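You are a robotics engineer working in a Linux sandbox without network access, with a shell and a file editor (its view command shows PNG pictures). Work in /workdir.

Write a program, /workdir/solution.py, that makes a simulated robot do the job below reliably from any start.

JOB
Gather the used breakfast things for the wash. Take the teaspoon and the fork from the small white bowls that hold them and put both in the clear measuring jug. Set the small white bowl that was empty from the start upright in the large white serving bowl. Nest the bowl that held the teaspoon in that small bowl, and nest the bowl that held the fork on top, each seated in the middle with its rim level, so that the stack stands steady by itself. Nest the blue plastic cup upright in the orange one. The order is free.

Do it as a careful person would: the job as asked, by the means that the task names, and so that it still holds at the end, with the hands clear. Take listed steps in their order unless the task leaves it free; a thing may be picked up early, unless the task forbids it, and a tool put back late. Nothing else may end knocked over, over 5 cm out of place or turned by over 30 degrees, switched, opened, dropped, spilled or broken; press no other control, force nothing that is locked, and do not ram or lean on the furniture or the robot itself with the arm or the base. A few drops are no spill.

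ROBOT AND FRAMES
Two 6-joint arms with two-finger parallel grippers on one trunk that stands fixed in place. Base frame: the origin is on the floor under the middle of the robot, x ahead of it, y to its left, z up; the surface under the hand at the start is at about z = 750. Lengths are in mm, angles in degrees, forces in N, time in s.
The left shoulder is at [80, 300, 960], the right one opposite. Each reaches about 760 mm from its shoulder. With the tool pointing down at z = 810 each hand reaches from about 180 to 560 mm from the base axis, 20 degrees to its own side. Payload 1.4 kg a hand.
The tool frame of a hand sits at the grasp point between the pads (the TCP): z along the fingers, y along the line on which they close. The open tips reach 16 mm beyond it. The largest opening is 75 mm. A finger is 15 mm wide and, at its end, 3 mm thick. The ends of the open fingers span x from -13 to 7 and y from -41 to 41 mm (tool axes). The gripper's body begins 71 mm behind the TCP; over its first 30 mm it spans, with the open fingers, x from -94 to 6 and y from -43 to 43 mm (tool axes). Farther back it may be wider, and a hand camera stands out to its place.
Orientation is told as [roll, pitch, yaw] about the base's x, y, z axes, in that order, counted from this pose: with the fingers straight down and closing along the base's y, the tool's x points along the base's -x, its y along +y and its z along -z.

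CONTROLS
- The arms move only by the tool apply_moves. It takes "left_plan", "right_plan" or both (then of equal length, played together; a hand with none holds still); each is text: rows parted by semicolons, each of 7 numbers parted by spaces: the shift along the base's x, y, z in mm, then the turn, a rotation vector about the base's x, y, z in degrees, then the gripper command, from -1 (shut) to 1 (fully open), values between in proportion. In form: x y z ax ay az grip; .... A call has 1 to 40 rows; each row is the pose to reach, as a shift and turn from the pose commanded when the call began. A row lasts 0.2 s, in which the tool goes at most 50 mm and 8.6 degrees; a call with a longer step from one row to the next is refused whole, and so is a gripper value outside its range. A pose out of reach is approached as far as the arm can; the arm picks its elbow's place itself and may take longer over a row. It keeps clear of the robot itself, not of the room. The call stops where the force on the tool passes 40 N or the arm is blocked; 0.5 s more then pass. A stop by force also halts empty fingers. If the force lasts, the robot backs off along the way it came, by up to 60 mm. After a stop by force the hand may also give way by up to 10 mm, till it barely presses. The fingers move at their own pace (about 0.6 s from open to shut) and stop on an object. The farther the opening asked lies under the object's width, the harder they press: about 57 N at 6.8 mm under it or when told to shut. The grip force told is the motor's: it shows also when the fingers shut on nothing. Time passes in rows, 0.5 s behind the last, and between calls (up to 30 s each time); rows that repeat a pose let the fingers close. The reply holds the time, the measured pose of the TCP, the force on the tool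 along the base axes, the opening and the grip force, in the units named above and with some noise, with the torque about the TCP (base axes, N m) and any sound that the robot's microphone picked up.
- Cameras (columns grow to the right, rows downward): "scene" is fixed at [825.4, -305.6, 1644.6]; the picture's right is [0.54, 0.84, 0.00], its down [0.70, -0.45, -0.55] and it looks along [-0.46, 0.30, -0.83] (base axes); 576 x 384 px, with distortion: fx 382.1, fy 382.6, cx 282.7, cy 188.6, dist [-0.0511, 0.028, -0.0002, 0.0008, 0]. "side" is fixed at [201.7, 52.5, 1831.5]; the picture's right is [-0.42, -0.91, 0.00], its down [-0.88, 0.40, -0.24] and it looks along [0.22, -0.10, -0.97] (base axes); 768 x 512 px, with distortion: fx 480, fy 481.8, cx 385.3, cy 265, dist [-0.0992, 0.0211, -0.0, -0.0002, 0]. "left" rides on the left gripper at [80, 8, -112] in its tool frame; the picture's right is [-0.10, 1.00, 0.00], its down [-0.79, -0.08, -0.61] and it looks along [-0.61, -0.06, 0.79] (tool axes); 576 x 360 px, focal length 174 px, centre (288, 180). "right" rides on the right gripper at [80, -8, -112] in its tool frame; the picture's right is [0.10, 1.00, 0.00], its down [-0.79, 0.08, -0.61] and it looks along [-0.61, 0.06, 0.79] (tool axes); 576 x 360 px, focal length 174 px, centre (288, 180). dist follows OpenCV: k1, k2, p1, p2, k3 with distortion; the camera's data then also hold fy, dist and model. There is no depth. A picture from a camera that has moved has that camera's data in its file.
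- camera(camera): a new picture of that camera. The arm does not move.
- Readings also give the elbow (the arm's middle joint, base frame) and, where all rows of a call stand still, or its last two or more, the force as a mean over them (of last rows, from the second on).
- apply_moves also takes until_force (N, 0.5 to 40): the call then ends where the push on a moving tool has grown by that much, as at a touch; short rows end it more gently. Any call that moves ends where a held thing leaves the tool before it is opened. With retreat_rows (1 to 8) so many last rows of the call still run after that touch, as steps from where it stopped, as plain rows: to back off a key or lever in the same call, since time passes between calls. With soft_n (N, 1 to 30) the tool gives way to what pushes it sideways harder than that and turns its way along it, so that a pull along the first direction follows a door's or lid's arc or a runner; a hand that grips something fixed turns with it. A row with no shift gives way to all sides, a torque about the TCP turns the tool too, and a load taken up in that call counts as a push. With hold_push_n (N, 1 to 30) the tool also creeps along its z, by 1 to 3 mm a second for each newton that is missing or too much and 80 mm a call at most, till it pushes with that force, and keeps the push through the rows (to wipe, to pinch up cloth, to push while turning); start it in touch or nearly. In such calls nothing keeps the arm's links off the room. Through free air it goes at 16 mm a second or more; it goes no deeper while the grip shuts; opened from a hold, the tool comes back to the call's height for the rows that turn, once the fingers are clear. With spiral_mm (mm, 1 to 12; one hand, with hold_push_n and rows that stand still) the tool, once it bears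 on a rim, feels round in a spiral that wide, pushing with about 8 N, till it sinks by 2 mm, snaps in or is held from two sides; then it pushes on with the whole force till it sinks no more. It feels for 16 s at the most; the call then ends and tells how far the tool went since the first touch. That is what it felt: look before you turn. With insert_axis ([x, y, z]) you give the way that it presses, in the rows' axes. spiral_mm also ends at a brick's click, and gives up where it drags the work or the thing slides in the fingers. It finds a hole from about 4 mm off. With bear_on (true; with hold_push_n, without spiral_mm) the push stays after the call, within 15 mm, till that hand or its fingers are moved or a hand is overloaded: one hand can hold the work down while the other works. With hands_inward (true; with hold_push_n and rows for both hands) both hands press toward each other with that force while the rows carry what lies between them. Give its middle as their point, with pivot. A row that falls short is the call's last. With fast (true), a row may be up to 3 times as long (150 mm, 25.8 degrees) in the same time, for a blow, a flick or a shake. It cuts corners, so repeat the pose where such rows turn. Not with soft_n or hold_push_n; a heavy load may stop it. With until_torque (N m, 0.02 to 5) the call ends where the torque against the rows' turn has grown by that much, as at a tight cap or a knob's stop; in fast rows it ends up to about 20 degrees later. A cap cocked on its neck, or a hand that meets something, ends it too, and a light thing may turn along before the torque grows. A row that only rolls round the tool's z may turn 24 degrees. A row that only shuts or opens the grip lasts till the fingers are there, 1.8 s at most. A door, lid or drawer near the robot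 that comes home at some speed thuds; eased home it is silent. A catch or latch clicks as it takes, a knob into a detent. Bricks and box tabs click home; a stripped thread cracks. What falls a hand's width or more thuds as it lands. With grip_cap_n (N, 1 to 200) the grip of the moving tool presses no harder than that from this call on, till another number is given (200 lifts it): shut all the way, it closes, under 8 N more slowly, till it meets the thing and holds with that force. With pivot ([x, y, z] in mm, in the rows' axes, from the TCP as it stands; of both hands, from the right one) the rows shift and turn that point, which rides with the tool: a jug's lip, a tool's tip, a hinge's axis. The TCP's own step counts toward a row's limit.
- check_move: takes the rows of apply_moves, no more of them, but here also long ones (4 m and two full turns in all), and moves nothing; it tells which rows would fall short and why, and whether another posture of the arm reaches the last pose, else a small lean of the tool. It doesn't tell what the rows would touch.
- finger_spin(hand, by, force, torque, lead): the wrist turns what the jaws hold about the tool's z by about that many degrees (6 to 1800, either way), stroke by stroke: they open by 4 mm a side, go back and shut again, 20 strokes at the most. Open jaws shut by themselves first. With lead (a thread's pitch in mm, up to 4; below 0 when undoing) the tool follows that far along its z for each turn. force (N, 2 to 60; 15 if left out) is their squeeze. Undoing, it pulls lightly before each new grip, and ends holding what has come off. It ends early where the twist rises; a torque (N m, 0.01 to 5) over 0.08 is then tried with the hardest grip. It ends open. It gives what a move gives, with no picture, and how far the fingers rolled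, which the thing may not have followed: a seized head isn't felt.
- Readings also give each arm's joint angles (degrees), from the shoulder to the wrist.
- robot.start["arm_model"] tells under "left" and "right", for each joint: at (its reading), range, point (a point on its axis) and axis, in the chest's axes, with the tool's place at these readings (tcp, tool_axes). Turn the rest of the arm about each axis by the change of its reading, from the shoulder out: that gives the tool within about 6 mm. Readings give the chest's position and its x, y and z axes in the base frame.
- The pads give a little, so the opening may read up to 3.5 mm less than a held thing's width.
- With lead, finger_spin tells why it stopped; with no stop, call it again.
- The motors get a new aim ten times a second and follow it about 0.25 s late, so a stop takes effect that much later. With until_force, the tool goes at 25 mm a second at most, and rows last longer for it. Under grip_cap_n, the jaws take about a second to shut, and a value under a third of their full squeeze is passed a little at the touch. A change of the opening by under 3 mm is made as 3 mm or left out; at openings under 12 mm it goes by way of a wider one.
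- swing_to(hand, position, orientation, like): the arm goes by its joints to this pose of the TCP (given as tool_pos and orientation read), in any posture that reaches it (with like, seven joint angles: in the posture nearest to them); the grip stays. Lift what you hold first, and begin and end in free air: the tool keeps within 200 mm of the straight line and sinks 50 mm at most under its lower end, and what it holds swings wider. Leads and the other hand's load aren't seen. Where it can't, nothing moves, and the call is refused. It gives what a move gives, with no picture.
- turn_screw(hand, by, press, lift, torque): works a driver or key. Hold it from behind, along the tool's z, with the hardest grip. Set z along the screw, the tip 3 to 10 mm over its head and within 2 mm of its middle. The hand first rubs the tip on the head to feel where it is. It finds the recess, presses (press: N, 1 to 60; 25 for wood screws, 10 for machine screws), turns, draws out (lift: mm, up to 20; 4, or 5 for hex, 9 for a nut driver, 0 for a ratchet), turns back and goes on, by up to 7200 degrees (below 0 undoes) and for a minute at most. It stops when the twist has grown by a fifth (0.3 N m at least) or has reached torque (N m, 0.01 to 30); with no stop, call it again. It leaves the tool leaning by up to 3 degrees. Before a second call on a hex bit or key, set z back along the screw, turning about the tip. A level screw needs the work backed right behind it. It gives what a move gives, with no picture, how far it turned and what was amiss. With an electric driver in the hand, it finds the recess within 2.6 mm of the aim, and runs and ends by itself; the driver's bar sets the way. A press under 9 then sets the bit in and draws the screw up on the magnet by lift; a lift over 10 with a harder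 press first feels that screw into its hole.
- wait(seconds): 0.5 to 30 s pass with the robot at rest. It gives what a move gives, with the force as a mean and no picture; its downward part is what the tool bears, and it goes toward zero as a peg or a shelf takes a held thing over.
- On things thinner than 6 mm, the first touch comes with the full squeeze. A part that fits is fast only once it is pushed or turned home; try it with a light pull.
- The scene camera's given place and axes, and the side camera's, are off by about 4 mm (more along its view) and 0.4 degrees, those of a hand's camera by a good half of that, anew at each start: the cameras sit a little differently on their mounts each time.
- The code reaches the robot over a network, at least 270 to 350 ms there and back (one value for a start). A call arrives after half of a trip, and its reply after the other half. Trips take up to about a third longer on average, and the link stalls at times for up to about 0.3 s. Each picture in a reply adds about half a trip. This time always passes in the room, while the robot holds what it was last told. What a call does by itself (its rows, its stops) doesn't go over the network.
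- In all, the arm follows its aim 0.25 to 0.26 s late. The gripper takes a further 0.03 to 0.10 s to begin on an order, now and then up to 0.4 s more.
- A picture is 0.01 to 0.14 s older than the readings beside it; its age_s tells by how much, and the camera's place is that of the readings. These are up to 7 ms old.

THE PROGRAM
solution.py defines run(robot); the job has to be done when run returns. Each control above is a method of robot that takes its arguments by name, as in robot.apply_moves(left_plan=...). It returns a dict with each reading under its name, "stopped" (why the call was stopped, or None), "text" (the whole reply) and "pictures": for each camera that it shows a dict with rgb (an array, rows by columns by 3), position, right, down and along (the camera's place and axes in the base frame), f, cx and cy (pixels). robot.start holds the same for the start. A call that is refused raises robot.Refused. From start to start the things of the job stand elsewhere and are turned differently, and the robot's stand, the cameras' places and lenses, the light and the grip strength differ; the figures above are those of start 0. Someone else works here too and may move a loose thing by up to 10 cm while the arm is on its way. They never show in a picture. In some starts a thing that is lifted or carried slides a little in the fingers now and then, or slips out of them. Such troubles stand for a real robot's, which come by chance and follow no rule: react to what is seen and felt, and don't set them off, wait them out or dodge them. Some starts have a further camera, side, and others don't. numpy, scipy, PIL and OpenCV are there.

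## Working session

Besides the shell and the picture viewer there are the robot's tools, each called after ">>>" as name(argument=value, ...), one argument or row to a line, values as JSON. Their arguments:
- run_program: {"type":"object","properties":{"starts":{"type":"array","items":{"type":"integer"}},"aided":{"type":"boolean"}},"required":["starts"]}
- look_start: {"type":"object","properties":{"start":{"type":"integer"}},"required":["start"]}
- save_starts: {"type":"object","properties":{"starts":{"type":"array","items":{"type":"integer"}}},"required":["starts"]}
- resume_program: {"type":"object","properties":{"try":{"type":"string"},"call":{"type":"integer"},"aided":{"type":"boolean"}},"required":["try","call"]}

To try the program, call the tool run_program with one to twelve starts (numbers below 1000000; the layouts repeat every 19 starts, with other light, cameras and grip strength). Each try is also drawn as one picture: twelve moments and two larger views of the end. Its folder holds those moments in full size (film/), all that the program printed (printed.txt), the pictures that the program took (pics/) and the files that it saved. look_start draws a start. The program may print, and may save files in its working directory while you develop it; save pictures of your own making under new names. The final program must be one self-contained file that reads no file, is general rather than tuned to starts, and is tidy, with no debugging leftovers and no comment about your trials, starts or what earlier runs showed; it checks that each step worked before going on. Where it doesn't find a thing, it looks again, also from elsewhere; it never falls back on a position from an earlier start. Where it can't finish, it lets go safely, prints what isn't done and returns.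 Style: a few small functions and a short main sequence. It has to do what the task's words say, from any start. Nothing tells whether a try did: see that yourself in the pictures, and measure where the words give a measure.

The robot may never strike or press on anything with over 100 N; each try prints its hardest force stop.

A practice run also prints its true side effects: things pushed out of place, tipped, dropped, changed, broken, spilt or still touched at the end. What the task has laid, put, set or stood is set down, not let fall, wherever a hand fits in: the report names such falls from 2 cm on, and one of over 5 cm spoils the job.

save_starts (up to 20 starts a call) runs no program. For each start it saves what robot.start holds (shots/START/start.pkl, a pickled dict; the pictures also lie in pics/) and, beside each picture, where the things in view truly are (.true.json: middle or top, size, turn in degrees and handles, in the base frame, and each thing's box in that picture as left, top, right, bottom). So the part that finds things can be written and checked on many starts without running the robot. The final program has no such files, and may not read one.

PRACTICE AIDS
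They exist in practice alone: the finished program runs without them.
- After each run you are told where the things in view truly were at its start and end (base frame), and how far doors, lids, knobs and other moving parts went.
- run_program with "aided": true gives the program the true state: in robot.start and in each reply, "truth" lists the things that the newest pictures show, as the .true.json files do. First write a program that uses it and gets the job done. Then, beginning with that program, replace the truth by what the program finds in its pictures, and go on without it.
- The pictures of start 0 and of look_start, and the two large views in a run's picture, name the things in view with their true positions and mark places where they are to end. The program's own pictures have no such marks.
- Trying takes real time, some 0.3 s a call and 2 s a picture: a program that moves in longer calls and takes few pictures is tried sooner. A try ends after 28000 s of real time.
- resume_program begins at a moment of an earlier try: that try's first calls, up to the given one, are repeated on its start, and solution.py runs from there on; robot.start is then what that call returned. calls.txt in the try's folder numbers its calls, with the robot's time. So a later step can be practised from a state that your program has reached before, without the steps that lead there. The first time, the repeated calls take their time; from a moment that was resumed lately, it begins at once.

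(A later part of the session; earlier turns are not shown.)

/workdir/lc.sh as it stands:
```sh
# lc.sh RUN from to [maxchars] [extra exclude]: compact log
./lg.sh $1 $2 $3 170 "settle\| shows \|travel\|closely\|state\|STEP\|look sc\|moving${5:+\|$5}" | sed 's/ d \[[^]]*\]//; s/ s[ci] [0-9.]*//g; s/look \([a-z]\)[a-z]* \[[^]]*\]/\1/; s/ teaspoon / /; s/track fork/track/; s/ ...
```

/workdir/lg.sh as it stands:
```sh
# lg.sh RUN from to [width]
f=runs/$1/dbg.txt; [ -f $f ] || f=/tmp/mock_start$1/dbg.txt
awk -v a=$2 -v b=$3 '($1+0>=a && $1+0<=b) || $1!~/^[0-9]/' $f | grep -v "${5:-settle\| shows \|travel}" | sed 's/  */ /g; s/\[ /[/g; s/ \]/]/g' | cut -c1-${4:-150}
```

>>> run_program(
  starts=[57,58,59,60,61,62,63],
  aided=true,
)

```text
start 57: the program ran to its end; ended at 719 s after 491 calls; force stops 0; side effects: none; picture: runs/029_start57/film.png
truly, at the start (base frame, mm): teaspoon middle [330.0, 29.0, 814.0], turned -90.0 degrees; measuring jug middle [510.0, -45.0, 822.0], turned -90.0 degrees; fork middle [350.0, -180.0, 828.0], turned -90.0 degrees; cereal bowl middle [330.0, 240.0, 784.0], turned -90.0 degrees; serving bowl middle [550.0, 250.0, 800.0], turned -90.0 degrees; cereal bowl middle [330.0, 30.0, 784.0], turned -90.0 degrees; cereal bowl top [330.0, 240.0, 758.0], turned -90.0 degrees; cereal bowl middle [350.0, -180.0, 784.0], turned -90.0 degrees; bowl top [330.0, 30.0, 758.0], turned -90.0 degrees; plastic cup middle [485.0, -213.0, 800.0], turned -89.0 degrees; plastic beaker top [586.0, -235.0, 754.0], turned 167.0 degrees; plastic cup middle [586.0, -235.0, 800.0], turned 167.0 degrees; tumbler middle [560.0, -475.0, 796.0], turned -90.0 degrees; tumbler middle [572.0, -568.0, 796.0], turned -90.0 degrees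; microfibre cloth middle [665.0, 64.0, 768.0], its own corners [[556.0, 96.0, 755.0], [665.0, 60.0, 753.0], [713.0, 23.0, 753.0], [667.0, 60.0, 791.0]], 31% lying open; hanging loop middle [704.0, -4.0, 753.0]
truly, at the end (base frame, mm): teaspoon middle [507.0, -36.0, 806.0], turned 123.0 degrees; measuring jug middle [510.0, -45.0, 822.0], turned -91.0 degrees; fork middle [521.0, -26.0, 836.0], turned -146.0 degrees; cereal bowl middle [550.0, 251.0, 792.0], turned -36.0 degrees; serving bowl middle [550.0, 250.0, 800.0], turned -90.0 degrees; cereal bowl middle [551.0, 252.0, 817.0], turned -33.0 degrees; cereal bowl top [550.0, 251.0, 766.0], turned -36.0 degrees; cereal bowl middle [552.0, 252.0, 841.0], turned -63.0 degrees; bowl top [551.0, 252.0, 791.0], turned -33.0 degrees; plastic cup middle [587.0, -235.0, 846.0], turned -75.0 degrees; plastic beaker top [587.0, -235.0, 754.0], turned 166.0 degrees; tumbler middle [560.0, -475.0, 796.0], turned -90.0 degrees; plastic cup middle [587.0, -235.0, 800.0], turned 166.0 degrees
calls 491 BAD 0 stops 0 | 348  fork's bowl is not where it was

start 58: the program ran to its end; ended at 639 s after 412 calls; force stops 0; side effects: none; picture: runs/029_start58/film.png
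truly, at the start (base frame, mm): teaspoon middle [480.0, 29.0, 814.0], turned -90.0 degrees; measuring jug middle [681.0, -96.0, 822.0], turned -8.0 degrees; fork middle [500.0, -180.0, 828.0], turned -90.0 degrees; cereal bowl middle [480.0, 240.0, 784.0], turned -90.0 degrees; serving bowl middle [700.0, 250.0, 800.0], turned -90.0 degrees; cereal bowl middle [480.0, 30.0, 784.0], turned -90.0 degrees; cereal bowl top [480.0, 240.0, 758.0], turned -90.0 degrees; cereal bowl middle [500.0, -180.0, 784.0], turned -90.0 degrees; bowl top [480.0, 30.0, 758.0], turned -90.0 degrees; plastic cup middle [737.0, -335.0, 800.0], turned 75.0 degrees; plastic beaker top [709.0, -233.0, 754.0], turned 94.0 degrees; plastic cup middle [709.0, -233.0, 800.0], turned 94.0 degrees; tumbler middle [710.0, -475.0, 796.0], turned -90.0 degrees; tumbler middle [722.0, -568.0, 796.0], turned -90.0 degrees
truly, at the end (base frame, mm): teaspoon middle [659.0, -84.0, 814.0], turned -129.0 degrees; measuring jug middle [682.0, -96.0, 822.0], turned -8.0 degrees; fork middle [676.0, -84.0, 836.0], turned -157.0 degrees; cereal bowl middle [703.0, 250.0, 792.0], turned 1.0 degrees; serving bowl middle [700.0, 250.0, 800.0], turned -90.0 degrees; cereal bowl middle [704.0, 251.0, 817.0], turned -1.0 degrees; cereal bowl top [703.0, 250.0, 766.0], turned 1.0 degrees; cereal bowl middle [707.0, 251.0, 841.0], turned -30.0 degrees; bowl top [704.0, 251.0, 791.0], turned -1.0 degrees; plastic cup middle [712.0, -230.0, 844.0], turned 63.0 degrees; plastic beaker top [712.0, -230.0, 754.0], turned 92.0 degrees
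calls 412 BAD 1 stops 0 |

start 59: the program ran to its end; ended at 658 s after 408 calls; force stops 0; side effects: none; picture: runs/029_start59/film.png
truly, at the start (base frame, mm): teaspoon middle [380.0, 29.0, 814.0], turned -90.0 degrees; measuring jug middle [578.0, -59.0, 822.0], turned 95.0 degrees; fork middle [400.0, -180.0, 828.0], turned -90.0 degrees; cereal bowl middle [380.0, 240.0, 784.0], turned -90.0 degrees; serving bowl middle [600.0, 250.0, 800.0], turned -90.0 degrees; cereal bowl middle [380.0, 30.0, 784.0], turned -90.0 degrees; cereal bowl top [380.0, 240.0, 758.0], turned -90.0 degrees; cereal bowl middle [400.0, -180.0, 784.0], turned -90.0 degrees; bowl top [380.0, 30.0, 758.0], turned -90.0 degrees; plastic cup middle [591.0, -304.0, 800.0], turned 90.0 degrees; plastic beaker top [645.0, -205.0, 754.0], turned -168.0 degrees; plastic cup middle [645.0, -205.0, 800.0], turned -168.0 degrees; tumbler middle [610.0, -475.0, 796.0], turned -90.0 degrees; tumbler middle [622.0, -568.0, 796.0], turned -90.0 degrees; microfibre cloth middle [715.0, 64.0, 768.0], its own corners [[606.0, 96.0, 755.0], [715.0, 60.0, 753.0], [763.0, 23.0, 753.0], [717.0, 60.0, 791.0]], 31% lying open
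truly, at the end (base frame, mm): teaspoon middle [577.0, -80.0, 805.0], turned 121.0 degrees; measuring jug middle [578.0, -59.0, 822.0], turned 95.0 degrees; fork middle [589.0, -70.0, 835.0], turned -152.0 degrees; cereal bowl middle [602.0, 248.0, 792.0], turned -26.0 degrees; serving bowl middle [600.0, 250.0, 800.0], turned -90.0 degrees; cereal bowl middle [602.0, 249.0, 817.0], turned -21.0 degrees; cereal bowl top [602.0, 248.0, 766.0], turned -26.0 degrees; cereal bowl middle [604.0, 248.0, 841.0], turned -41.0 degrees; bowl top [602.0, 249.0, 791.0], turned -21.0 degrees; plastic cup middle [647.0, -205.0, 844.0], turned 93.0 degrees; plastic beaker top [647.0, -206.0, 754.0], turned -168.0 degrees
calls 408 BAD 0 stops 0 |

start 60: the program ran to its end; ended at 714 s after 473 calls; force stops 0; side effects: none; picture: runs/029_start60/film.png
truly, at the start (base frame, mm): teaspoon middle [380.0, 29.0, 814.0], turned -90.0 degrees; measuring jug middle [560.0, -45.0, 822.0], turned -90.0 degrees; fork middle [400.0, -180.0, 828.0], turned -90.0 degrees; cereal bowl middle [380.0, 240.0, 784.0], turned -90.0 degrees; serving bowl middle [600.0, 250.0, 800.0], turned -90.0 degrees; cereal bowl middle [380.0, 30.0, 784.0], turned -90.0 degrees; cereal bowl top [380.0, 240.0, 758.0], turned -90.0 degrees; cereal bowl middle [400.0, -180.0, 784.0], turned -90.0 degrees; bowl top [380.0, 30.0, 758.0], turned -90.0 degrees; plastic cup middle [538.0, -295.0, 800.0], turned 132.0 degrees; plastic beaker top [661.0, -255.0, 754.0], turned 92.0 degrees; plastic cup middle [661.0, -255.0, 800.0], turned 92.0 degrees; tumbler middle [610.0, -475.0, 796.0], turned -90.0 degrees; tumbler middle [622.0, -568.0, 796.0], turned -90.0 degrees; microfibre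 cloth middle [715.0, 64.0, 768.0], its own corners [[606.0, 96.0, 755.0], [715.0, 60.0, 753.0], [763.0, 23.0, 753.0], [717.0, 60.0, 791.0]], 31% lying open
truly, at the end (base frame, mm): teaspoon middle [558.0, -43.0, 806.0], turned 155.0 degrees; measuring jug middle [560.0, -45.0, 822.0], turned -90.0 degrees; fork middle [571.0, -27.0, 835.0], turned -153.0 degrees; cereal bowl middle [604.0, 250.0, 792.0], turned -20.0 degrees; serving bowl middle [600.0, 250.0, 800.0], turned -90.0 degrees; cereal bowl middle [604.0, 251.0, 817.0], turned -41.0 degrees; cereal bowl top [604.0, 250.0, 766.0], turned -20.0 degrees; cereal bowl middle [606.0, 251.0, 841.0], turned -70.0 degrees; bowl top [604.0, 251.0, 791.0], turned -41.0 degrees; plastic cup middle [661.0, -254.0, 844.0], turned 69.0 degrees; plastic beaker top [662.0, -254.0, 754.0], turned 93.0 degrees
calls 473 BAD 0 stops 0 |

start 61: the program ran to its end; ended at 660 s after 412 calls; force stops 0; side effects: none; picture: runs/029_start61/film.png
truly, at the start (base frame, mm): teaspoon middle [380.0, 29.0, 814.0], turned -90.0 degrees; measuring jug middle [560.0, -45.0, 822.0], turned -90.0 degrees; fork middle [400.0, -180.0, 828.0], turned -90.0 degrees; cereal bowl middle [380.0, 240.0, 784.0], turned -90.0 degrees; serving bowl middle [600.0, 250.0, 800.0], turned -90.0 degrees; cereal bowl middle [380.0, 30.0, 784.0], turned -90.0 degrees; cereal bowl top [380.0, 240.0, 758.0], turned -90.0 degrees; cereal bowl middle [400.0, -180.0, 784.0], turned -90.0 degrees; bowl top [380.0, 30.0, 758.0], turned -90.0 degrees; plastic cup middle [567.0, -257.0, 800.0], turned 34.0 degrees; plastic beaker top [670.0, -180.0, 754.0], turned -90.0 degrees; tumbler middle [610.0, -475.0, 796.0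], turned -90.0 degrees; plastic cup middle [670.0, -180.0, 800.0], turned -90.0 degrees; tumbler middle [622.0, -568.0, 796.0], turned -90.0 degrees; microfibre cloth middle [715.0, 64.0, 768.0], its own corners [[606.0, 96.0, 755.0], [715.0, 60.0, 753.0], [763.0, 23.0, 753.0], [717.0, 60.0, 791.0]], 31% lying open
truly, at the end (base frame, mm): teaspoon middle [552.0, -35.0, 806.0], turned 101.0 degrees; measuring jug middle [560.0, -44.0, 822.0], turned -89.0 degrees; fork middle [572.0, -27.0, 835.0], turned -152.0 degrees; cereal bowl middle [603.0, 248.0, 792.0], turned -47.0 degrees; serving bowl middle [600.0, 250.0, 800.0], turned -90.0 degrees; cereal bowl middle [603.0, 247.0, 817.0], turned -29.0 degrees; cereal bowl top [603.0, 248.0, 766.0], turned -47.0 degrees; cereal bowl middle [603.0, 246.0, 841.0], turned -75.0 degrees; bowl top [603.0, 247.0, 791.0], turned -29.0 degrees; plastic cup middle [674.0, -181.0, 845.0], turned 80.0 degrees; plastic beaker top [674.0, -181.0, 754.0], turned -92.0 degrees
calls 412 BAD 0 stops 0 |

start 62: the program ran to its end; ended at 658 s after 412 calls; force stops 0; side effects: none; picture: runs/029_start62/film.png
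truly, at the start (base frame, mm): teaspoon middle [430.0, 79.0, 814.0], turned -90.0 degrees; measuring jug middle [642.0, -40.0, 822.0], turned -2.0 degrees; fork middle [450.0, -130.0, 828.0], turned -90.0 degrees; cereal bowl middle [430.0, 290.0, 784.0], turned -90.0 degrees; serving bowl middle [650.0, 300.0, 800.0], turned -90.0 degrees; cereal bowl middle [430.0, 80.0, 784.0], turned -90.0 degrees; cereal bowl top [430.0, 290.0, 758.0], turned -90.0 degrees; cereal bowl middle [450.0, -130.0, 784.0], turned -90.0 degrees; bowl top [430.0, 80.0, 758.0], turned -90.0 degrees; plastic cup middle [581.0, -238.0, 800.0], turned -179.0 degrees; plastic beaker top [706.0, -166.0, 754.0], turned 70.0 degrees; tumbler middle [660.0, -425.0, 796.0], turned -90.0 degrees; plastic cup middle [706.0, -166.0, 800.0], turned 70.0 degrees; tumbler middle [672.0, -518.0, 796.0], turned -90.0 degrees; microfibre cloth middle [765.0, 114.0, 768.0], its own corners [[656.0, 146.0, 755.0], [765.0, 110.0, 753.0], [813.0, 73.0, 753.0], [767.0, 110.0, 791.0]], 31% lying open
truly, at the end (base frame, mm): teaspoon middle [624.0, -48.0, 806.0], turned 145.0 degrees; measuring jug middle [641.0, -40.0, 822.0], turned -3.0 degrees; fork middle [638.0, -37.0, 835.0], turned -156.0 degrees; cereal bowl middle [654.0, 301.0, 792.0], turned -86.0 degrees; serving bowl middle [650.0, 300.0, 800.0], turned -90.0 degrees; cereal bowl middle [655.0, 301.0, 817.0], turned 20.0 degrees; cereal bowl top [654.0, 301.0, 766.0], turned -86.0 degrees; cereal bowl middle [657.0, 301.0, 841.0], turned -8.0 degrees; bowl top [655.0, 301.0, 791.0], turned 20.0 degrees; plastic cup middle [709.0, -166.0, 846.0], turned -120.0 degrees; plastic beaker top [709.0, -166.0, 754.0], turned 71.0 degrees
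calls 412 BAD 0 stops 0 |

start 63: the program ran to its end; ended at 766 s after 514 calls; force stops 0; side effects: none; picture: runs/029_start63/film.png
truly, at the start (base frame, mm): teaspoon middle [380.0, -71.0, 814.0], turned -90.0 degrees; measuring jug middle [560.0, -145.0, 822.0], turned -90.0 degrees; fork middle [400.0, -280.0, 828.0], turned -90.0 degrees; cereal bowl middle [380.0, 140.0, 784.0], turned -90.0 degrees; serving bowl middle [600.0, 150.0, 800.0], turned -90.0 degrees; cereal bowl middle [380.0, -70.0, 784.0], turned -90.0 degrees; cereal bowl top [380.0, 140.0, 758.0], turned -90.0 degrees; cereal bowl middle [400.0, -280.0, 784.0], turned -90.0 degrees; bowl top [380.0, -70.0, 758.0], turned -90.0 degrees; plastic cup middle [637.0, -448.0, 800.0], turned 8.0 degrees; plastic beaker top [670.0, -280.0, 754.0], turned -90.0 degrees; plastic cup middle [670.0, -280.0, 800.0], turned -90.0 degrees; tumbler middle [610.0, -575.0, 796.0], turned -90.0 degrees; hanging loop middle [754.0, -104.0, 753.0]; microfibre cloth middle [715.0, -36.0, 768.0], its own corners [[606.0, -4.0, 755.0], [715.0, -40.0, 753.0], [763.0, -77.0, 753.0], [717.0, -40.0, 791.0]], 31% lying open; tumbler middle [622.0, -668.0, 796.0], turned -90.0 degrees
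truly, at the end (base frame, mm): teaspoon middle [557.0, -114.0, 808.0], turned -161.0 degrees; measuring jug middle [560.0, -145.0, 822.0], turned -90.0 degrees; fork middle [571.0, -128.0, 836.0], turned -164.0 degrees; cereal bowl middle [603.0, 151.0, 792.0], turned 10.0 degrees; serving bowl middle [600.0, 150.0, 800.0], turned -90.0 degrees; cereal bowl middle [604.0, 151.0, 817.0], turned -29.0 degrees; cereal bowl top [603.0, 151.0, 766.0], turned 10.0 degrees; cereal bowl middle [607.0, 153.0, 841.0], turned -86.0 degrees; bowl top [604.0, 151.0, 791.0], turned -29.0 degrees; plastic cup middle [675.0, -281.0, 844.0], turned -8.0 degrees; plastic beaker top [675.0, -281.0, 754.0], turned -88.0 degrees
calls 514 BAD 0 stops 1 | 217  empty bowl is not in the fingers 300  teaspoon's bowl is not where it was
```

```bash
cd /workdir && ./lg.sh 029_start63 195 240 200; echo; ./lc.sh 029_start60 0 200 4000
```

```text
196 look sc 0.84 si 0.89 le 0.83 ri 0.87
196 state empty bowl [-219.6 -10.3 -32.4] [-0.1 -0.]
196 grip left 13.1 [75.9 0.8 -1.9] -16.7
199 look le [411.7 231.3 889.8] d [-0.3 3.7 2.5] o 35.9 0.82
201 to 45 [-0.7 0.6 -4.1]
202 look le [410.1 221.5 853.9] d [-0.6 0.4 0.1] o 35.9 0.84
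204 to 18 [1.8 -0.2 4.8]
205 look le [410. 212.9 837.] d [-0.3 0. 0.] o 35.9 0.83
207 to 0 [-0.5 1.7 -0.6]
208 look le [406.1 210.3 814.4] d [-0.1 0.3 0.1] o 35.9 0.87
208 at [-0.5 2.1 -0.6]
212 T cerea[391,145,818] y-82 t4 z777
214 look le [406.9 212.1 852.2] d [0.2 -0.8 -0.7] o 3.5 0.78 h0.88 sc 0.83 h0.73 si 0.87 h0.99
214 lifted 0.90 [-3.6 9.1 1.7] 3.4
216 seat 13 6.6
217 STOP stopped in row 5 (left hand): the held thing left the tool; the commanded pose is now the measured one
217 TROUBLE the empty bowl is not in the fingers
220 T cerea[416,252,784] y-56 t0 z750
223 look sc 0.84 si 0.87 le 0.77 ri 0.86
223 found empty bowl 0.74 [418. 248. 817.] [0. 0. 1.] [410.2 135.1 988.3]
223 closely 5 260
226 look le [430.7 244.4 949.9] d [0.3 -0.7 -0.] o 19.9 0.77
226 found empty bowl 0.74 [418. 248. 817.] [0. 0. 1.] [417.8 248.7 817.]
226 state empty bowl [-183.7 102.1 -32.3] [0. -0.]
226 grip left 13.1 [75.9 0.8 -1.9] -16.7
229 look le [448. 347.5 886.5] d [-1.4 2. -0.3] o 35.9 0.84
231 to 45 [2.5 -2.4 3.4]
232 look le [450. 331.7 861.2] d [-0. 1.2 -0.3] o 35.9 0.82
234 to 18 [-0.7 -1.3 -0.6]
235 look le [444.4 323.7 832.] d [0.2 -0.2 0.3] o 35.9 0.82
237 to 0 [-0.4 0.6 0.5]
238 look le [442.3 321.3 815.6] d [-0.3 0.3 0.] o 35.9 0.85
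238 at [-0.8 1.1 0.6]

5 T teasp[380,29,814] y-90 t0 z807 measu[560,-45,822] y-90 t0 z750 fork[400,-180,828] y-90 t1 z815 cerea[380,240,784] y-90 t0 z750 servi[600,250,800] y-90 t0 z750 cerea[3;10 found blue cup 0.61 [538 -296 850] [0. 0. 1.] [0. 0. 0.];13 T plast[661,-255,800] y92 t0 z750;13 found blue cup 0.62 [538 -296 850] [0. 0. 1.] [537 -296 850];13 found orange cup 0.41 [658 -256 850] [0. 0. 1.] [0. 0. 0.];16 found orange cup 0.42 [658 -256 850] [0. 0. 1.] [660 -255 850];16 found jug 0.31 [558 -28. 895] [0. 0. 1.] [0. 0. 0.];19 found jug 0.33 [558 -28. 895] [0. 0. 1.] [558 -29.7 895];19 glass 0.30 [610 -472 842];27 cutlery 0.20 [355 202 789];27 cutlery fork 0.16 [383 203 817];33 cutlery 0.51 [378 70.5 809];33 cutlery fork 0.33 [375 91.5 815];41 cutlery 0.57 [401 -136 813];41 cutlery fork 0.55 [401 -147 815];47 grip right 21.8 [-1.4 0. 4.8] 16.0;50 track 0.54 0.55 [400 -145 816] [-1.1 2.1 1.2] -0.13;52 to 45 [-0.3 -2.1 0.3];53 track 0.56 0.58 [400 -145 814] [-0.5 -0.5 -2.2] 0.45;55 to 18 [0.4 -0.3 0.3];56 track 0.56 0.58 [399 -146 815] [-0.4 -0.8 0.5] -0.13;58 to 0 [-0.8 0.7 -0.5];59 track 0.56 0.57 [399 -147 816] [-0.1 -0.6 1.6] -1.57;59 at [-0.7 1.6 -2.2];64 seat 395 9.2;67 T fork[559,-23,1011] y-154 t75 z913;69 T fork[559,-24,1011] y-154 t75 z913;70 swing fork 0.28 4.3;73 T fork[562,-25,1000] y-155 t77 z902;75 off 144 [-0.7 -1.4 -2.7];78 T fork[561,-25,955] y-156 t78 z857;80 off 96.0 [-0.3 0.8 -0.9];83 T fork[560,-27,907] y-156 t77 z809;85 off 48.0 [1.5 -0.7 -0.4];88 T fork[556,-27,880] y-155 t77 z782;90 off 20.8 [-2.9 1.7 0.8];93 T fork[559,-30,859] y-156 t77 z761;95 off 0.00 [0.3 -3.4 0.4];105 T fork[571,-26,835] y-152 t61 z745;114 in jug fork 0.30 [590 -20.4 860];120 grip left -27.2 [-2. 0. 4.9] 24.0;123 track 0.60 0.60 [378 69.2 808] [0.1 -1.3 -0.2] 1.29;125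 to 45 [-0.7 1.2 -1.4];126 track 0.57 0.57 [378 69.5 806] [-0.1 0.3 -2.2] 1.75;128 to 18 [1.6 0.5 0.6];129 track 0.56 0.54 [378 69.4 806] [-0.2 -0.1 -0.3] 2.5;131 to 0 [1.3 -3.4 7.3];132 track 0.53 0.50 [377 69.1 807] [-0.3 -0.3 1.4] 1.05;134 to 0 [3.6 -0.9 4.5];135 T teasp[380,30,815] y-91 t1 z807 cerea[380,30,784] y-91 t1 z749;135 track 0.53 0.54 [378 68.6 806] [0.5 -0.5 -1.2] 2.6;137 to 0 [3.6 -0.9 6.1];137 at [3.6 -0.9 6.1];142 seat 366 -15.1;145 T teasp[554,-31,992] y177 t97 z920 cerea[384,31,784] y-82 t0 z750;148 swing 0.25 5.0;151 T teasp[553,-30,983] y-180 t97 z911;153 off 135 [0.1 0. 1.];156 T teasp[553,-28,937] y-178 t97 z866;158 off 90.6 [0.4 -0.8 0.9];161 T teasp[550,-25,889] y-179 t97 z817;163 off 45.3 [0.3 2. -2.4];166 T teasp[550,-25,865] y-178 t97 z793;168 off 19.6 [0.2 -0.4 -0.4];171 T teasp[548,-25,846] y-177 t97 z775;173 off 0.00 [0.1 0.5 0.3];183 T teasp[558,-43,806] y155 t131 z749 fork[571,-27,835] y-153 t61 z745;192 in jug 0.26 [557 -75.8 865];198 grip left 13.2 [75.9 0.8 -1.9] -16.7;
```

View /workdir/runs/029_start63/film.png

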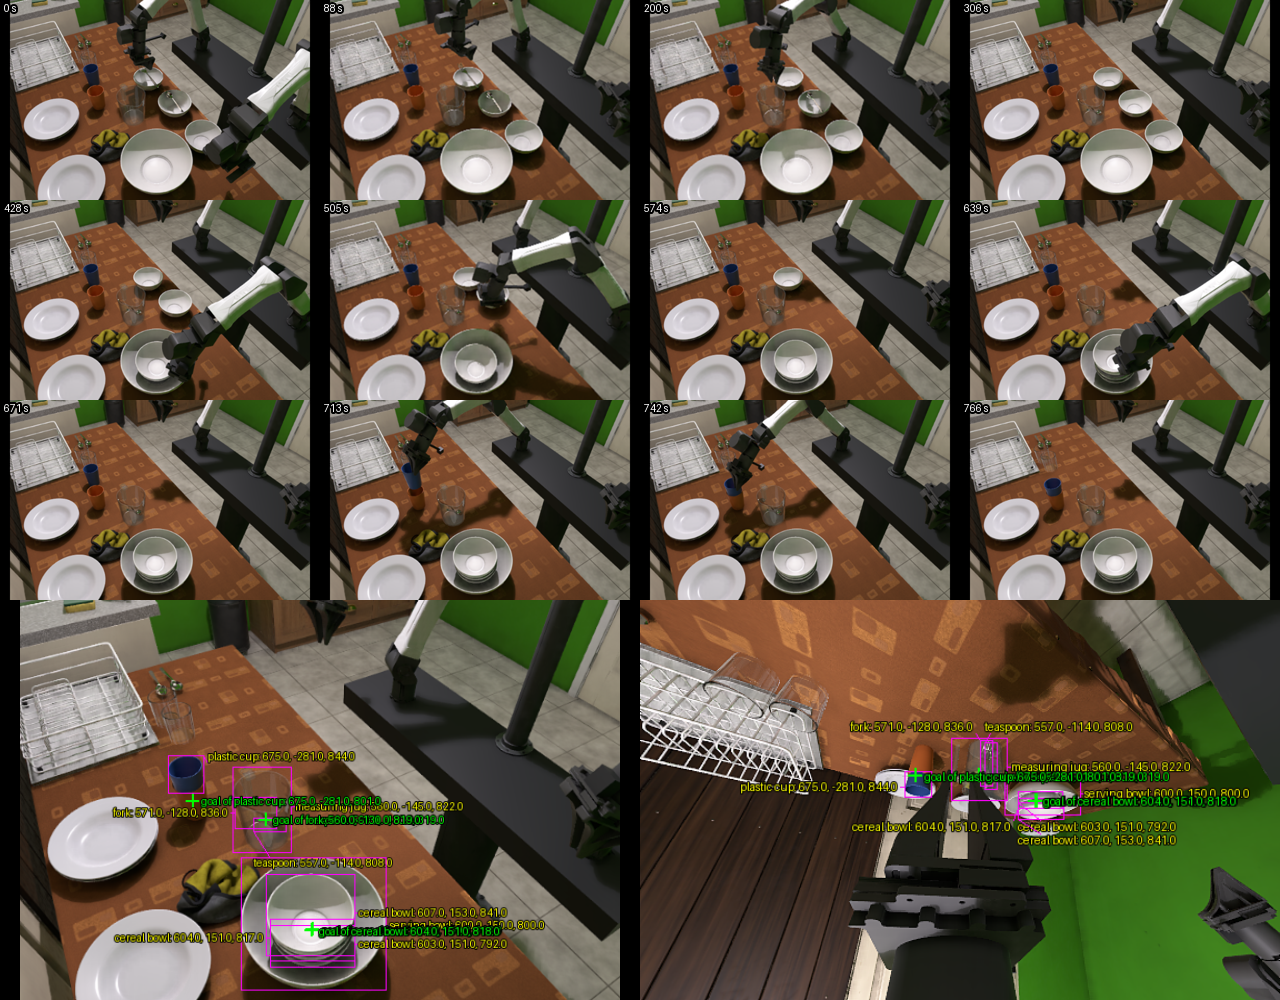

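>>> run_program(
  starts=[64,65,66,67,68,69,70],
  aided=true,
)

```text
start 64: the program ran to its end; ended at 690 s after 442 calls; force stops 0; side effects: none; picture: runs/030_start64/film.png
truly, at the start (base frame, mm): teaspoon middle [380.0, 79.0, 814.0], turned -90.0 degrees; measuring jug middle [560.0, 5.0, 822.0], turned -90.0 degrees; fork middle [400.0, -130.0, 828.0], turned -90.0 degrees; cereal bowl middle [380.0, 290.0, 784.0], turned -90.0 degrees; serving bowl middle [600.0, 300.0, 800.0], turned -90.0 degrees; cereal bowl middle [380.0, 80.0, 784.0], turned -90.0 degrees; cereal bowl top [380.0, 290.0, 758.0], turned -90.0 degrees; cereal bowl middle [400.0, -130.0, 784.0], turned -90.0 degrees; bowl top [380.0, 80.0, 758.0], turned -90.0 degrees; plastic cup middle [541.0, -255.0, 800.0], turned -136.0 degrees; plastic beaker top [657.0, -161.0, 754.0], turned 110.0 degrees; tumbler middle [610.0, -425.0, 796.0], turned -90.0 degrees; plastic cup middle [657.0, -161.0, 800.0], turned 110.0 degrees; tumbler middle [622.0, -518.0, 796.0], turned -90.0 degrees; microfibre cloth middle [715.0, 114.0, 768.0], its own corners [[606.0, 146.0, 755.0], [715.0, 110.0, 753.0], [763.0, 73.0, 753.0], [717.0, 110.0, 791.0]], 31% lying open
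truly, at the end (base frame, mm): teaspoon middle [559.0, 15.0, 805.0], turned 133.0 degrees; measuring jug middle [560.0, 5.0, 822.0], turned -90.0 degrees; fork middle [574.0, 21.0, 836.0], turned -148.0 degrees; cereal bowl middle [604.0, 298.0, 792.0], turned -20.0 degrees; serving bowl middle [600.0, 300.0, 800.0], turned -90.0 degrees; cereal bowl middle [607.0, 297.0, 817.0], turned -37.0 degrees; cereal bowl top [604.0, 298.0, 766.0], turned -20.0 degrees; cereal bowl middle [609.0, 298.0, 841.0], turned -65.0 degrees; bowl top [607.0, 297.0, 791.0], turned -37.0 degrees; plastic cup middle [657.0, -160.0, 844.0], turned -73.0 degrees; plastic beaker top [657.0, -161.0, 754.0], turned 110.0 degrees; tumbler middle [610.0, -425.0, 796.0], turned -90.0 degrees
calls 442 BAD 0 stops 0 | 249  teaspoon's bowl is not where it was

start 65: the program ran to its end; ended at 604 s after 403 calls; force stops 0; side effects: none; picture: runs/030_start65/film.png
truly, at the start (base frame, mm): teaspoon middle [330.0, -71.0, 814.0], turned -90.0 degrees; measuring jug middle [504.0, -192.0, 822.0], turned -89.0 degrees; fork middle [350.0, -280.0, 828.0], turned -90.0 degrees; cereal bowl middle [330.0, 140.0, 784.0], turned -90.0 degrees; serving bowl middle [550.0, 150.0, 800.0], turned -90.0 degrees; cereal bowl middle [330.0, -70.0, 784.0], turned -90.0 degrees; cereal bowl top [330.0, 140.0, 758.0], turned -90.0 degrees; cereal bowl middle [350.0, -280.0, 784.0], turned -90.0 degrees; bowl top [330.0, -70.0, 758.0], turned -90.0 degrees; plastic cup middle [485.0, -414.0, 800.0], turned -116.0 degrees; plastic beaker top [607.0, -338.0, 754.0], turned -98.0 degrees; plastic cup middle [607.0, -338.0, 800.0], turned -98.0 degrees; tumbler middle [560.0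, -575.0, 796.0], turned -90.0 degrees; hanging loop middle [704.0, -104.0, 753.0]; microfibre cloth middle [665.0, -36.0, 768.0], its own corners [[556.0, -4.0, 755.0], [665.0, -40.0, 753.0], [713.0, -77.0, 753.0], [667.0, -40.0, 791.0]], 31% lying open; tumbler middle [572.0, -668.0, 796.0], turned -90.0 degrees
truly, at the end (base frame, mm): teaspoon middle [494.0, -163.0, 810.0], turned -130.0 degrees; measuring jug middle [504.0, -192.0, 822.0], turned -89.0 degrees; fork middle [514.0, -172.0, 835.0], turned -157.0 degrees; cereal bowl middle [555.0, 151.0, 792.0], turned -88.0 degrees; serving bowl middle [550.0, 150.0, 800.0], turned -90.0 degrees; cereal bowl middle [556.0, 153.0, 817.0], turned -28.0 degrees; cereal bowl top [555.0, 151.0, 766.0], turned -88.0 degrees; cereal bowl middle [558.0, 153.0, 841.0], turned -90.0 degrees; bowl top [556.0, 153.0, 791.0], turned -28.0 degrees; plastic cup middle [607.0, -338.0, 844.0], turned -44.0 degrees; plastic beaker top [607.0, -338.0, 754.0], turned -98.0 degrees; plastic cup middle [607.0, -338.0, 800.0], turned -98.0 degrees
calls 403 BAD 0 stops 0 |

start 66: the program ran to its end; ended at 780 s after 484 calls; force stops 0; side effects: none; picture: runs/030_start66/film.png
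truly, at the start (base frame, mm): teaspoon middle [430.0, 79.0, 814.0], turned -90.0 degrees; measuring jug middle [591.0, 50.0, 822.0], turned 89.0 degrees; fork middle [450.0, -130.0, 828.0], turned -90.0 degrees; cereal bowl middle [430.0, 290.0, 784.0], turned -90.0 degrees; serving bowl middle [650.0, 300.0, 800.0], turned -90.0 degrees; cereal bowl middle [430.0, 80.0, 784.0], turned -90.0 degrees; cereal bowl top [430.0, 290.0, 758.0], turned -90.0 degrees; cereal bowl middle [450.0, -130.0, 784.0], turned -90.0 degrees; bowl top [430.0, 80.0, 758.0], turned -90.0 degrees; plastic cup middle [570.0, -291.0, 800.0], turned 28.0 degrees; plastic beaker top [711.0, -192.0, 754.0], turned -87.0 degrees; tumbler middle [660.0, -425.0, 796.0], turned -90.0 degrees; plastic cup middle [711.0, -192.0, 800.0], turned -87.0 degrees; tumbler middle [672.0, -518.0, 796.0], turned -90.0 degrees; microfibre cloth middle [765.0, 114.0, 768.0], its own corners [[656.0, 146.0, 755.0], [765.0, 110.0, 753.0], [813.0, 73.0, 753.0], [767.0, 110.0, 791.0]], 31% lying open
truly, at the end (base frame, mm): teaspoon middle [591.0, 26.0, 806.0], turned 160.0 degrees; measuring jug middle [591.0, 50.0, 822.0], turned 89.0 degrees; fork middle [604.0, 38.0, 836.0], turned -147.0 degrees; cereal bowl middle [655.0, 302.0, 792.0], turned -10.0 degrees; serving bowl middle [650.0, 300.0, 800.0], turned -90.0 degrees; cereal bowl middle [657.0, 301.0, 817.0], turned 10.0 degrees; cereal bowl middle [654.0, 302.0, 841.0], turned -62.0 degrees; bowl top [657.0, 301.0, 791.0], turned 10.0 degrees; plastic cup middle [714.0, -190.0, 844.0], turned -28.0 degrees; plastic beaker top [714.0, -190.0, 754.0], turned -83.0 degrees
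calls 484 BAD 1 stops 0 | 331  fork's bowl is not where it was

start 67: the program ran to its end; ended at 662 s after 417 calls; force stops 0; side effects: none; picture: runs/030_start67/film.png
truly, at the start (base frame, mm): teaspoon middle [380.0, -71.0, 814.0], turned -90.0 degrees; measuring jug middle [552.0, -104.0, 822.0], turned 92.0 degrees; fork middle [400.0, -280.0, 828.0], turned -90.0 degrees; cereal bowl middle [380.0, 140.0, 784.0], turned -90.0 degrees; serving bowl middle [600.0, 150.0, 800.0], turned -90.0 degrees; cereal bowl middle [380.0, -70.0, 784.0], turned -90.0 degrees; cereal bowl top [380.0, 140.0, 758.0], turned -90.0 degrees; cereal bowl middle [400.0, -280.0, 784.0], turned -90.0 degrees; bowl top [380.0, -70.0, 758.0], turned -90.0 degrees; plastic cup middle [538.0, -326.0, 800.0], turned 53.0 degrees; plastic beaker top [670.0, -280.0, 754.0], turned -90.0 degrees; plastic cup middle [670.0, -280.0, 800.0], turned -90.0 degrees; tumbler middle [610.0, -575.0, 796.0], turned -90.0 degrees; hanging loop middle [754.0, -104.0, 753.0]; microfibre cloth middle [715.0, -36.0, 768.0], its own corners [[606.0, -4.0, 755.0], [715.0, -40.0, 753.0], [763.0, -77.0, 753.0], [717.0, -40.0, 791.0]], 31% lying open; tumbler middle [622.0, -668.0, 796.0], turned -90.0 degrees
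truly, at the end (base frame, mm): teaspoon middle [548.0, -110.0, 810.0], turned -149.0 degrees; measuring jug middle [551.0, -106.0, 822.0], turned 89.0 degrees; fork middle [562.0, -117.0, 835.0], turned -154.0 degrees; cereal bowl middle [602.0, 151.0, 792.0], turned -30.0 degrees; serving bowl middle [600.0, 150.0, 800.0], turned -90.0 degrees; cereal bowl middle [606.0, 151.0, 817.0], turned -70.0 degrees; cereal bowl top [602.0, 151.0, 766.0], turned -30.0 degrees; cereal bowl middle [607.0, 153.0, 841.0], turned -88.0 degrees; bowl top [606.0, 151.0, 791.0], turned -70.0 degrees; plastic cup middle [675.0, -280.0, 844.0], turned -4.0 degrees; plastic beaker top [675.0, -280.0, 754.0], turned -88.0 degrees
calls 417 BAD 0 stops 0 |

start 68: the program ran to its end; ended at 691 s after 458 calls; force stops 0; side effects: none; picture: runs/030_start68/film.png
truly, at the start (base frame, mm): teaspoon middle [430.0, -21.0, 814.0], turned -90.0 degrees; measuring jug middle [610.0, -95.0, 822.0], turned -90.0 degrees; fork middle [450.0, -230.0, 828.0], turned -90.0 degrees; cereal bowl middle [430.0, 190.0, 784.0], turned -90.0 degrees; serving bowl middle [650.0, 200.0, 800.0], turned -90.0 degrees; cereal bowl middle [430.0, -20.0, 784.0], turned -90.0 degrees; cereal bowl top [430.0, 190.0, 758.0], turned -90.0 degrees; cereal bowl middle [450.0, -230.0, 784.0], turned -90.0 degrees; bowl top [430.0, -20.0, 758.0], turned -90.0 degrees; plastic cup middle [570.0, -454.0, 800.0], turned 86.0 degrees; plastic beaker top [641.0, -236.0, 754.0], turned -89.0 degrees; plastic cup middle [641.0, -236.0, 800.0], turned -89.0 degrees; tumbler middle [660.0, -525.0, 796.0], turned -90.0 degrees; tumbler middle [672.0, -618.0, 796.0], turned -90.0 degrees
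truly, at the end (base frame, mm): teaspoon middle [611.0, -91.0, 807.0], turned -171.0 degrees; measuring jug middle [608.0, -95.0, 822.0], turned -86.0 degrees; fork middle [621.0, -74.0, 837.0], turned -152.0 degrees; cereal bowl middle [650.0, 202.0, 792.0], turned -91.0 degrees; serving bowl middle [650.0, 200.0, 800.0], turned -90.0 degrees; cereal bowl middle [651.0, 199.0, 817.0], turned -39.0 degrees; cereal bowl top [650.0, 202.0, 766.0], turned -91.0 degrees; cereal bowl middle [654.0, 200.0, 841.0], turned -65.0 degrees; bowl top [651.0, 199.0, 791.0], turned -39.0 degrees; plastic cup middle [648.0, -232.0, 846.0], turned 79.0 degrees; plastic beaker top [648.0, -232.0, 754.0], turned -90.0 degrees
calls 458 BAD 0 stops 0 | 254  teaspoon's bowl is not where it was

start 69: the program ran to its end; ended at 783 s after 492 calls; force stops 0; side effects: none; picture: runs/030_start69/film.png
truly, at the start (base frame, mm): teaspoon middle [430.0, -21.0, 814.0], turned -90.0 degrees; measuring jug middle [642.0, -111.0, 822.0], turned 171.0 degrees; fork middle [450.0, -230.0, 828.0], turned -90.0 degrees; cereal bowl middle [430.0, 190.0, 784.0], turned -90.0 degrees; serving bowl middle [650.0, 200.0, 800.0], turned -90.0 degrees; cereal bowl middle [430.0, -20.0, 784.0], turned -90.0 degrees; cereal bowl top [430.0, 190.0, 758.0], turned -90.0 degrees; cereal bowl middle [450.0, -230.0, 784.0], turned -90.0 degrees; bowl top [430.0, -20.0, 758.0], turned -90.0 degrees; plastic cup middle [583.0, -243.0, 800.0], turned -15.0 degrees; plastic beaker top [711.0, -272.0, 754.0], turned 96.0 degrees; plastic cup middle [711.0, -272.0, 800.0], turned 96.0 degrees; tumbler middle [660.0, -525.0, 796.0], turned -90.0 degrees; tumbler middle [672.0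, -618.0, 796.0], turned -90.0 degrees
truly, at the end (base frame, mm): teaspoon middle [665.0, -129.0, 807.0], turned -155.0 degrees; measuring jug middle [637.0, -115.0, 822.0], turned 177.0 degrees; fork middle [661.0, -107.0, 836.0], turned -154.0 degrees; cereal bowl middle [653.0, 200.0, 792.0], turned -95.0 degrees; serving bowl middle [650.0, 200.0, 800.0], turned -90.0 degrees; cereal bowl middle [656.0, 200.0, 817.0], turned 4.0 degrees; cereal bowl top [653.0, 200.0, 766.0], turned -95.0 degrees; cereal bowl middle [660.0, 201.0, 841.0], turned -54.0 degrees; bowl top [656.0, 200.0, 791.0], turned 4.0 degrees; plastic cup middle [715.0, -272.0, 844.0], turned -67.0 degrees; plastic beaker top [715.0, -272.0, 754.0], turned 93.0 degrees
calls 492 BAD 0 stops 0 |

start 70: the program ran to its end; ended at 621 s after 403 calls; force stops 0; side effects: none; picture: runs/030_start70/film.png
truly, at the start (base frame, mm): teaspoon middle [330.0, -71.0, 814.0], turned -90.0 degrees; measuring jug middle [494.0, -94.0, 822.0], turned 80.0 degrees; fork middle [350.0, -280.0, 828.0], turned -90.0 degrees; cereal bowl middle [330.0, 140.0, 784.0], turned -90.0 degrees; serving bowl middle [550.0, 150.0, 800.0], turned -90.0 degrees; cereal bowl middle [330.0, -70.0, 784.0], turned -90.0 degrees; cereal bowl top [330.0, 140.0, 758.0], turned -90.0 degrees; cereal bowl middle [350.0, -280.0, 784.0], turned -90.0 degrees; bowl top [330.0, -70.0, 758.0], turned -90.0 degrees; plastic cup middle [581.0, -390.0, 800.0], turned -116.0 degrees; plastic cup middle [498.0, -270.0, 800.0], turned 40.0 degrees; tumbler middle [560.0, -575.0, 796.0], turned -90.0 degrees; hanging loop middle [704.0, -104.0, 753.0]; microfibre cloth middle [665.0, -36.0, 768.0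], its own corners [[556.0, -4.0, 755.0], [665.0, -40.0, 753.0], [713.0, -77.0, 753.0], [667.0, -40.0, 791.0]], 31% lying open; tumbler middle [572.0, -668.0, 796.0], turned -90.0 degrees; large soup plate middle [834.0, -276.0, 777.0], turned 40.0 degrees
truly, at the end (base frame, mm): teaspoon middle [489.0, -98.0, 808.0], turned -150.0 degrees; measuring jug middle [495.0, -94.0, 822.0], turned 80.0 degrees; fork middle [504.0, -103.0, 836.0], turned -155.0 degrees; cereal bowl middle [552.0, 147.0, 792.0], turned -53.0 degrees; serving bowl middle [550.0, 150.0, 800.0], turned -90.0 degrees; cereal bowl middle [554.0, 145.0, 817.0], turned -65.0 degrees; cereal bowl top [552.0, 147.0, 766.0], turned -53.0 degrees; cereal bowl middle [558.0, 145.0, 841.0], turned -85.0 degrees; bowl top [554.0, 145.0, 791.0], turned -65.0 degrees; plastic cup middle [499.0, -269.0, 844.0], turned -118.0 degrees; plastic beaker top [498.0, -269.0, 754.0], turned 38.0 degrees; plastic cup middle [498.0, -269.0, 800.0], turned 38.0 degrees
calls 403 BAD 0 stops 0 |
```

```bash
cd /workdir && ./lg.sh 030_start69 280 500 170 "settle\| shows \|travel\|closely\|look\|state\| to \|moving" | sed 's/\([0-9][0-9][0-9]\)\.[0-9]*/\1/g' | cut -c1-150
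```

```text
284 at [0.3 -1.9 1.7]
288 T cerea[433,-12,814] y-87 t3 z774
290 lifted 0.93 [-3.1 5.2 1.1] 3.1
292 seat 16 2.9
295 T cerea[646,194,897] y3 t3 z858
301 T cerea[650,198,873] y4 t1 z836
302 T cerea[649,198,873] y4 t1 z836
303 off 54.0 [-3.9 -2.5 3.1] [0.5 0.2] 0.85
306 T cerea[652,201,865] y3 t1 z829
307 T cerea[652,201,864] y3 t1 z829
308 off 54.0 [-0.9 0.4 -5.3] [0.4 0.] 0.82
311 T cerea[655,201,844] y4 t1 z808
313 off 27.0 [1.6 0.7 1.1] [0.2 0.2] 0.87
316 T cerea[652,201,824] y4 t1 z788
317 T cerea[652,201,823] y4 t1 z788
318 T cerea[651,201,823] y4 t1 z788
318 off 12 [-1.2 0.9 -4.1] [0.7 0.7] 0.92
321 T cerea[655,201,817] y4 t0 z782
323 off -2 [1.6 0.7 2.3] [-0.4 -0.] 0.93
333 end [2.1 0.6 25.2] [-0.1 0.7]
339 STEP fork's bowl
343 grip left 6.5 [75.6 1.5 -2.6] -15.9
355 at [0.4 1.2 1.1]
359 T cerea[442,-214,808] y-86 t5 z766
361 lifted 0.89 [-2.5 4.4 2.3] 4.5
363 seat 14 5.3
366 T cerea[656,188,904] y-56 t0 z869
372 T cerea[651,201,886] y-55 t1 z849
374 off 54.0 [-3.5 0.8 -8.9] [1.1 0.2] 0.81
377 T cerea[655,203,911] y-55 t1 z876
379 off 54.0 [-1.9 1.2 14.9] [-0.7 -0.3] 0.89
382 T cerea[656,199,888] y-55 t1 z853
384 off 54.0 [0.7 -0.9 -7.2] [0.2 0.1] 0.82
387 T cerea[651,201,862] y-55 t1 z826
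389 off 27.0 [-3.4 0.8 -5.4] [1. -0.1] 0.86
392 T cerea[663,202,885] y-54 t2 z848
394 off 27.0 [5.9 0.7 15.] [-1.9 0.1] 0.81
397 T cerea[652,200,861] y-55 t1 z825
399 off 27.0 [-2.9 -0.3 -7.1] [0.8 0.1] 0.81
402 T cerea[655,202,852] y-54 t1 z816
403 T cerea[655,202,851] y-54 t1 z816
404 off 12 [-0.3 1. -1.1] [0.6 -0.4] 0.80
407 T cerea[656,201,817] y4 t0 z783 cerea[660,201,842] y-54 t1 z807
409 off -2 [3.3 -0.5 1.3] [-1.1 0.3] 0.85
417 T cerea[656,200,817] y4 t0 z783 cerea[660,201,841] y-54 t0 z807
419 end [3.5 -0.5 24.7] [-0.1 0.1]
425 STEP blue cup
429 grip right -30.4 [35.8 0.7 -4.1] -2.8
441 at [-0.1 -0.1 0.2]
445 T plast[575,-242,845] y-15 t1 z795
447 T plast[575,-242,846] y-15 t1 z795
447 lifted 0.81 [-4. 0.4 -0.3] 0.25
449 seat 12 13.2
453 T plast[708,-268,924] y-65 t1 z873
459 T plast[712,-271,911] y-65 t0 z861
461 off 68.0 [-0.2 1.4 -0.5] [-0.2 -0.3] 0.92
464 T plast[710,-272,882] y-65 t1 z832
466 off 41.0 [-2. -1.5 -3.] [0.2 0.] 0.84
469 T plast[712,-273,856] y-65 t1 z805
471 off 12 [-0.4 -0.4 1.] [-0.1 0.] 0.80
474 T plast[714,-271,844] y-65 t0 z794 plast[714,-271,800] y96 t0 z750
476 off -2 [-0.7 -0.5 3.1] [-0.9 -0.2] 0.83
484 T plast[715,-272,844] y-67 t0 z794 plast[715,-272,800] y93 t0 z750
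486 end [1. -0.7 43.5] [1.5 -0.8]
492 cpu 222 MB 789
```

```bash
cd /workdir && cat > an54.py <<'EOF'
import glob,re,sys,numpy as np
rows=[]
for f in sorted(sum([glob.glob(f'runs/{r}_start*/dbg.txt') for r in sys.argv[1:]],[])):
    step=None; offs={}
    for l in open(f):
        p=l.split()
        if len(p)>2 and p[1]=='STEP': step=' '.join(p[2:]); offs={}
        m=re.match(r'\d+ off (\S+) \[([^]]*)\]',l)
        if m: offs[float(m[1])]=np.array(m[2].split(),float)
        m=re.match(r'\d+ end \[([^]]*)\]',l)
        if m and 12 in offs and -2 in offs: rows.append((step,offs[12],offs[-2],np.array(m[1].split(),float),f))
np.set_printoptions(precision=1,suppress=True,linewidth=200)
for s in ("empty bowl","teaspoon's bowl","fork's bowl","blue cup"):
    R=[r for r in rows if r[0]==s]
    print(s,len(R))
    for k,n in ((1,'at 12'),(2,'at -2'),(3,'end')):
        a=np.array([r[k] for r in R]); print('  ',n,a.mean(0),a.std(0),np.abs(a).max(0))
    a=np.array([r[2]-r[1] for r in R]); print('   drift',a.mean(0),a.std(0))
EOF
python3 an54.py 026 029 030
```

```text
empty bowl 20
   at 12 [-0.4  0.3 -1.7] [0.9 1.3 2.1] [2.6 2.6 6.9]
   at -2 [ 1.9 -0.1  1.6] [1.3 1.1 0.5] [4.6 2.9 2.7]
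   end [  2.4   0.4 -24.6] [1.5 1.4 0.5] [ 5.   2.4 25.3]
   drift [ 2.4 -0.4  3.4] [1.6 2.1 2.1]
teaspoon's bowl 20
   at 12 [-0.7  0.  -1.5] [1.2 1.5 2.6] [3.4 2.7 8.3]
   at -2 [ 1.1 -0.4  2.6] [1.  1.2 0.4] [2.6 3.  3.4]
   end [ 1.4 -0.6 25.4] [1.  1.6 0.5] [ 3.1  3.3 26.5]
   drift [ 1.8 -0.4  4.1] [1.7 2.4 2.7]
fork's bowl 20
   at 12 [-0.5 -0.4 -0.9] [1.  1.2 2.6] [2.4 2.4 6.7]
   at -2 [ 1.6 -0.1  2.3] [1.1 0.9 0.6] [3.3 2.1 3.7]
   end [ 1.8 -0.2 24.8] [1.4 1.3 0.6] [ 3.5  3.3 25.8]
   drift [2.1 0.2 3.2] [1.5 1.6 2.6]
blue cup 20
   at 12 [-0.3 -0.2 -0.9] [0.9 0.7 3. ] [2.3 2.  7.8]
   at -2 [-0.5 -0.2  3.2] [0.5 0.5 1.2] [1.3 1.3 5.5]
   end [ 1.2  0.1 44.2] [1.  1.2 1. ] [ 3.5  3.9 46.7]
   drift [-0.1 -0.   4.1] [1.  0.9 3.6]
```

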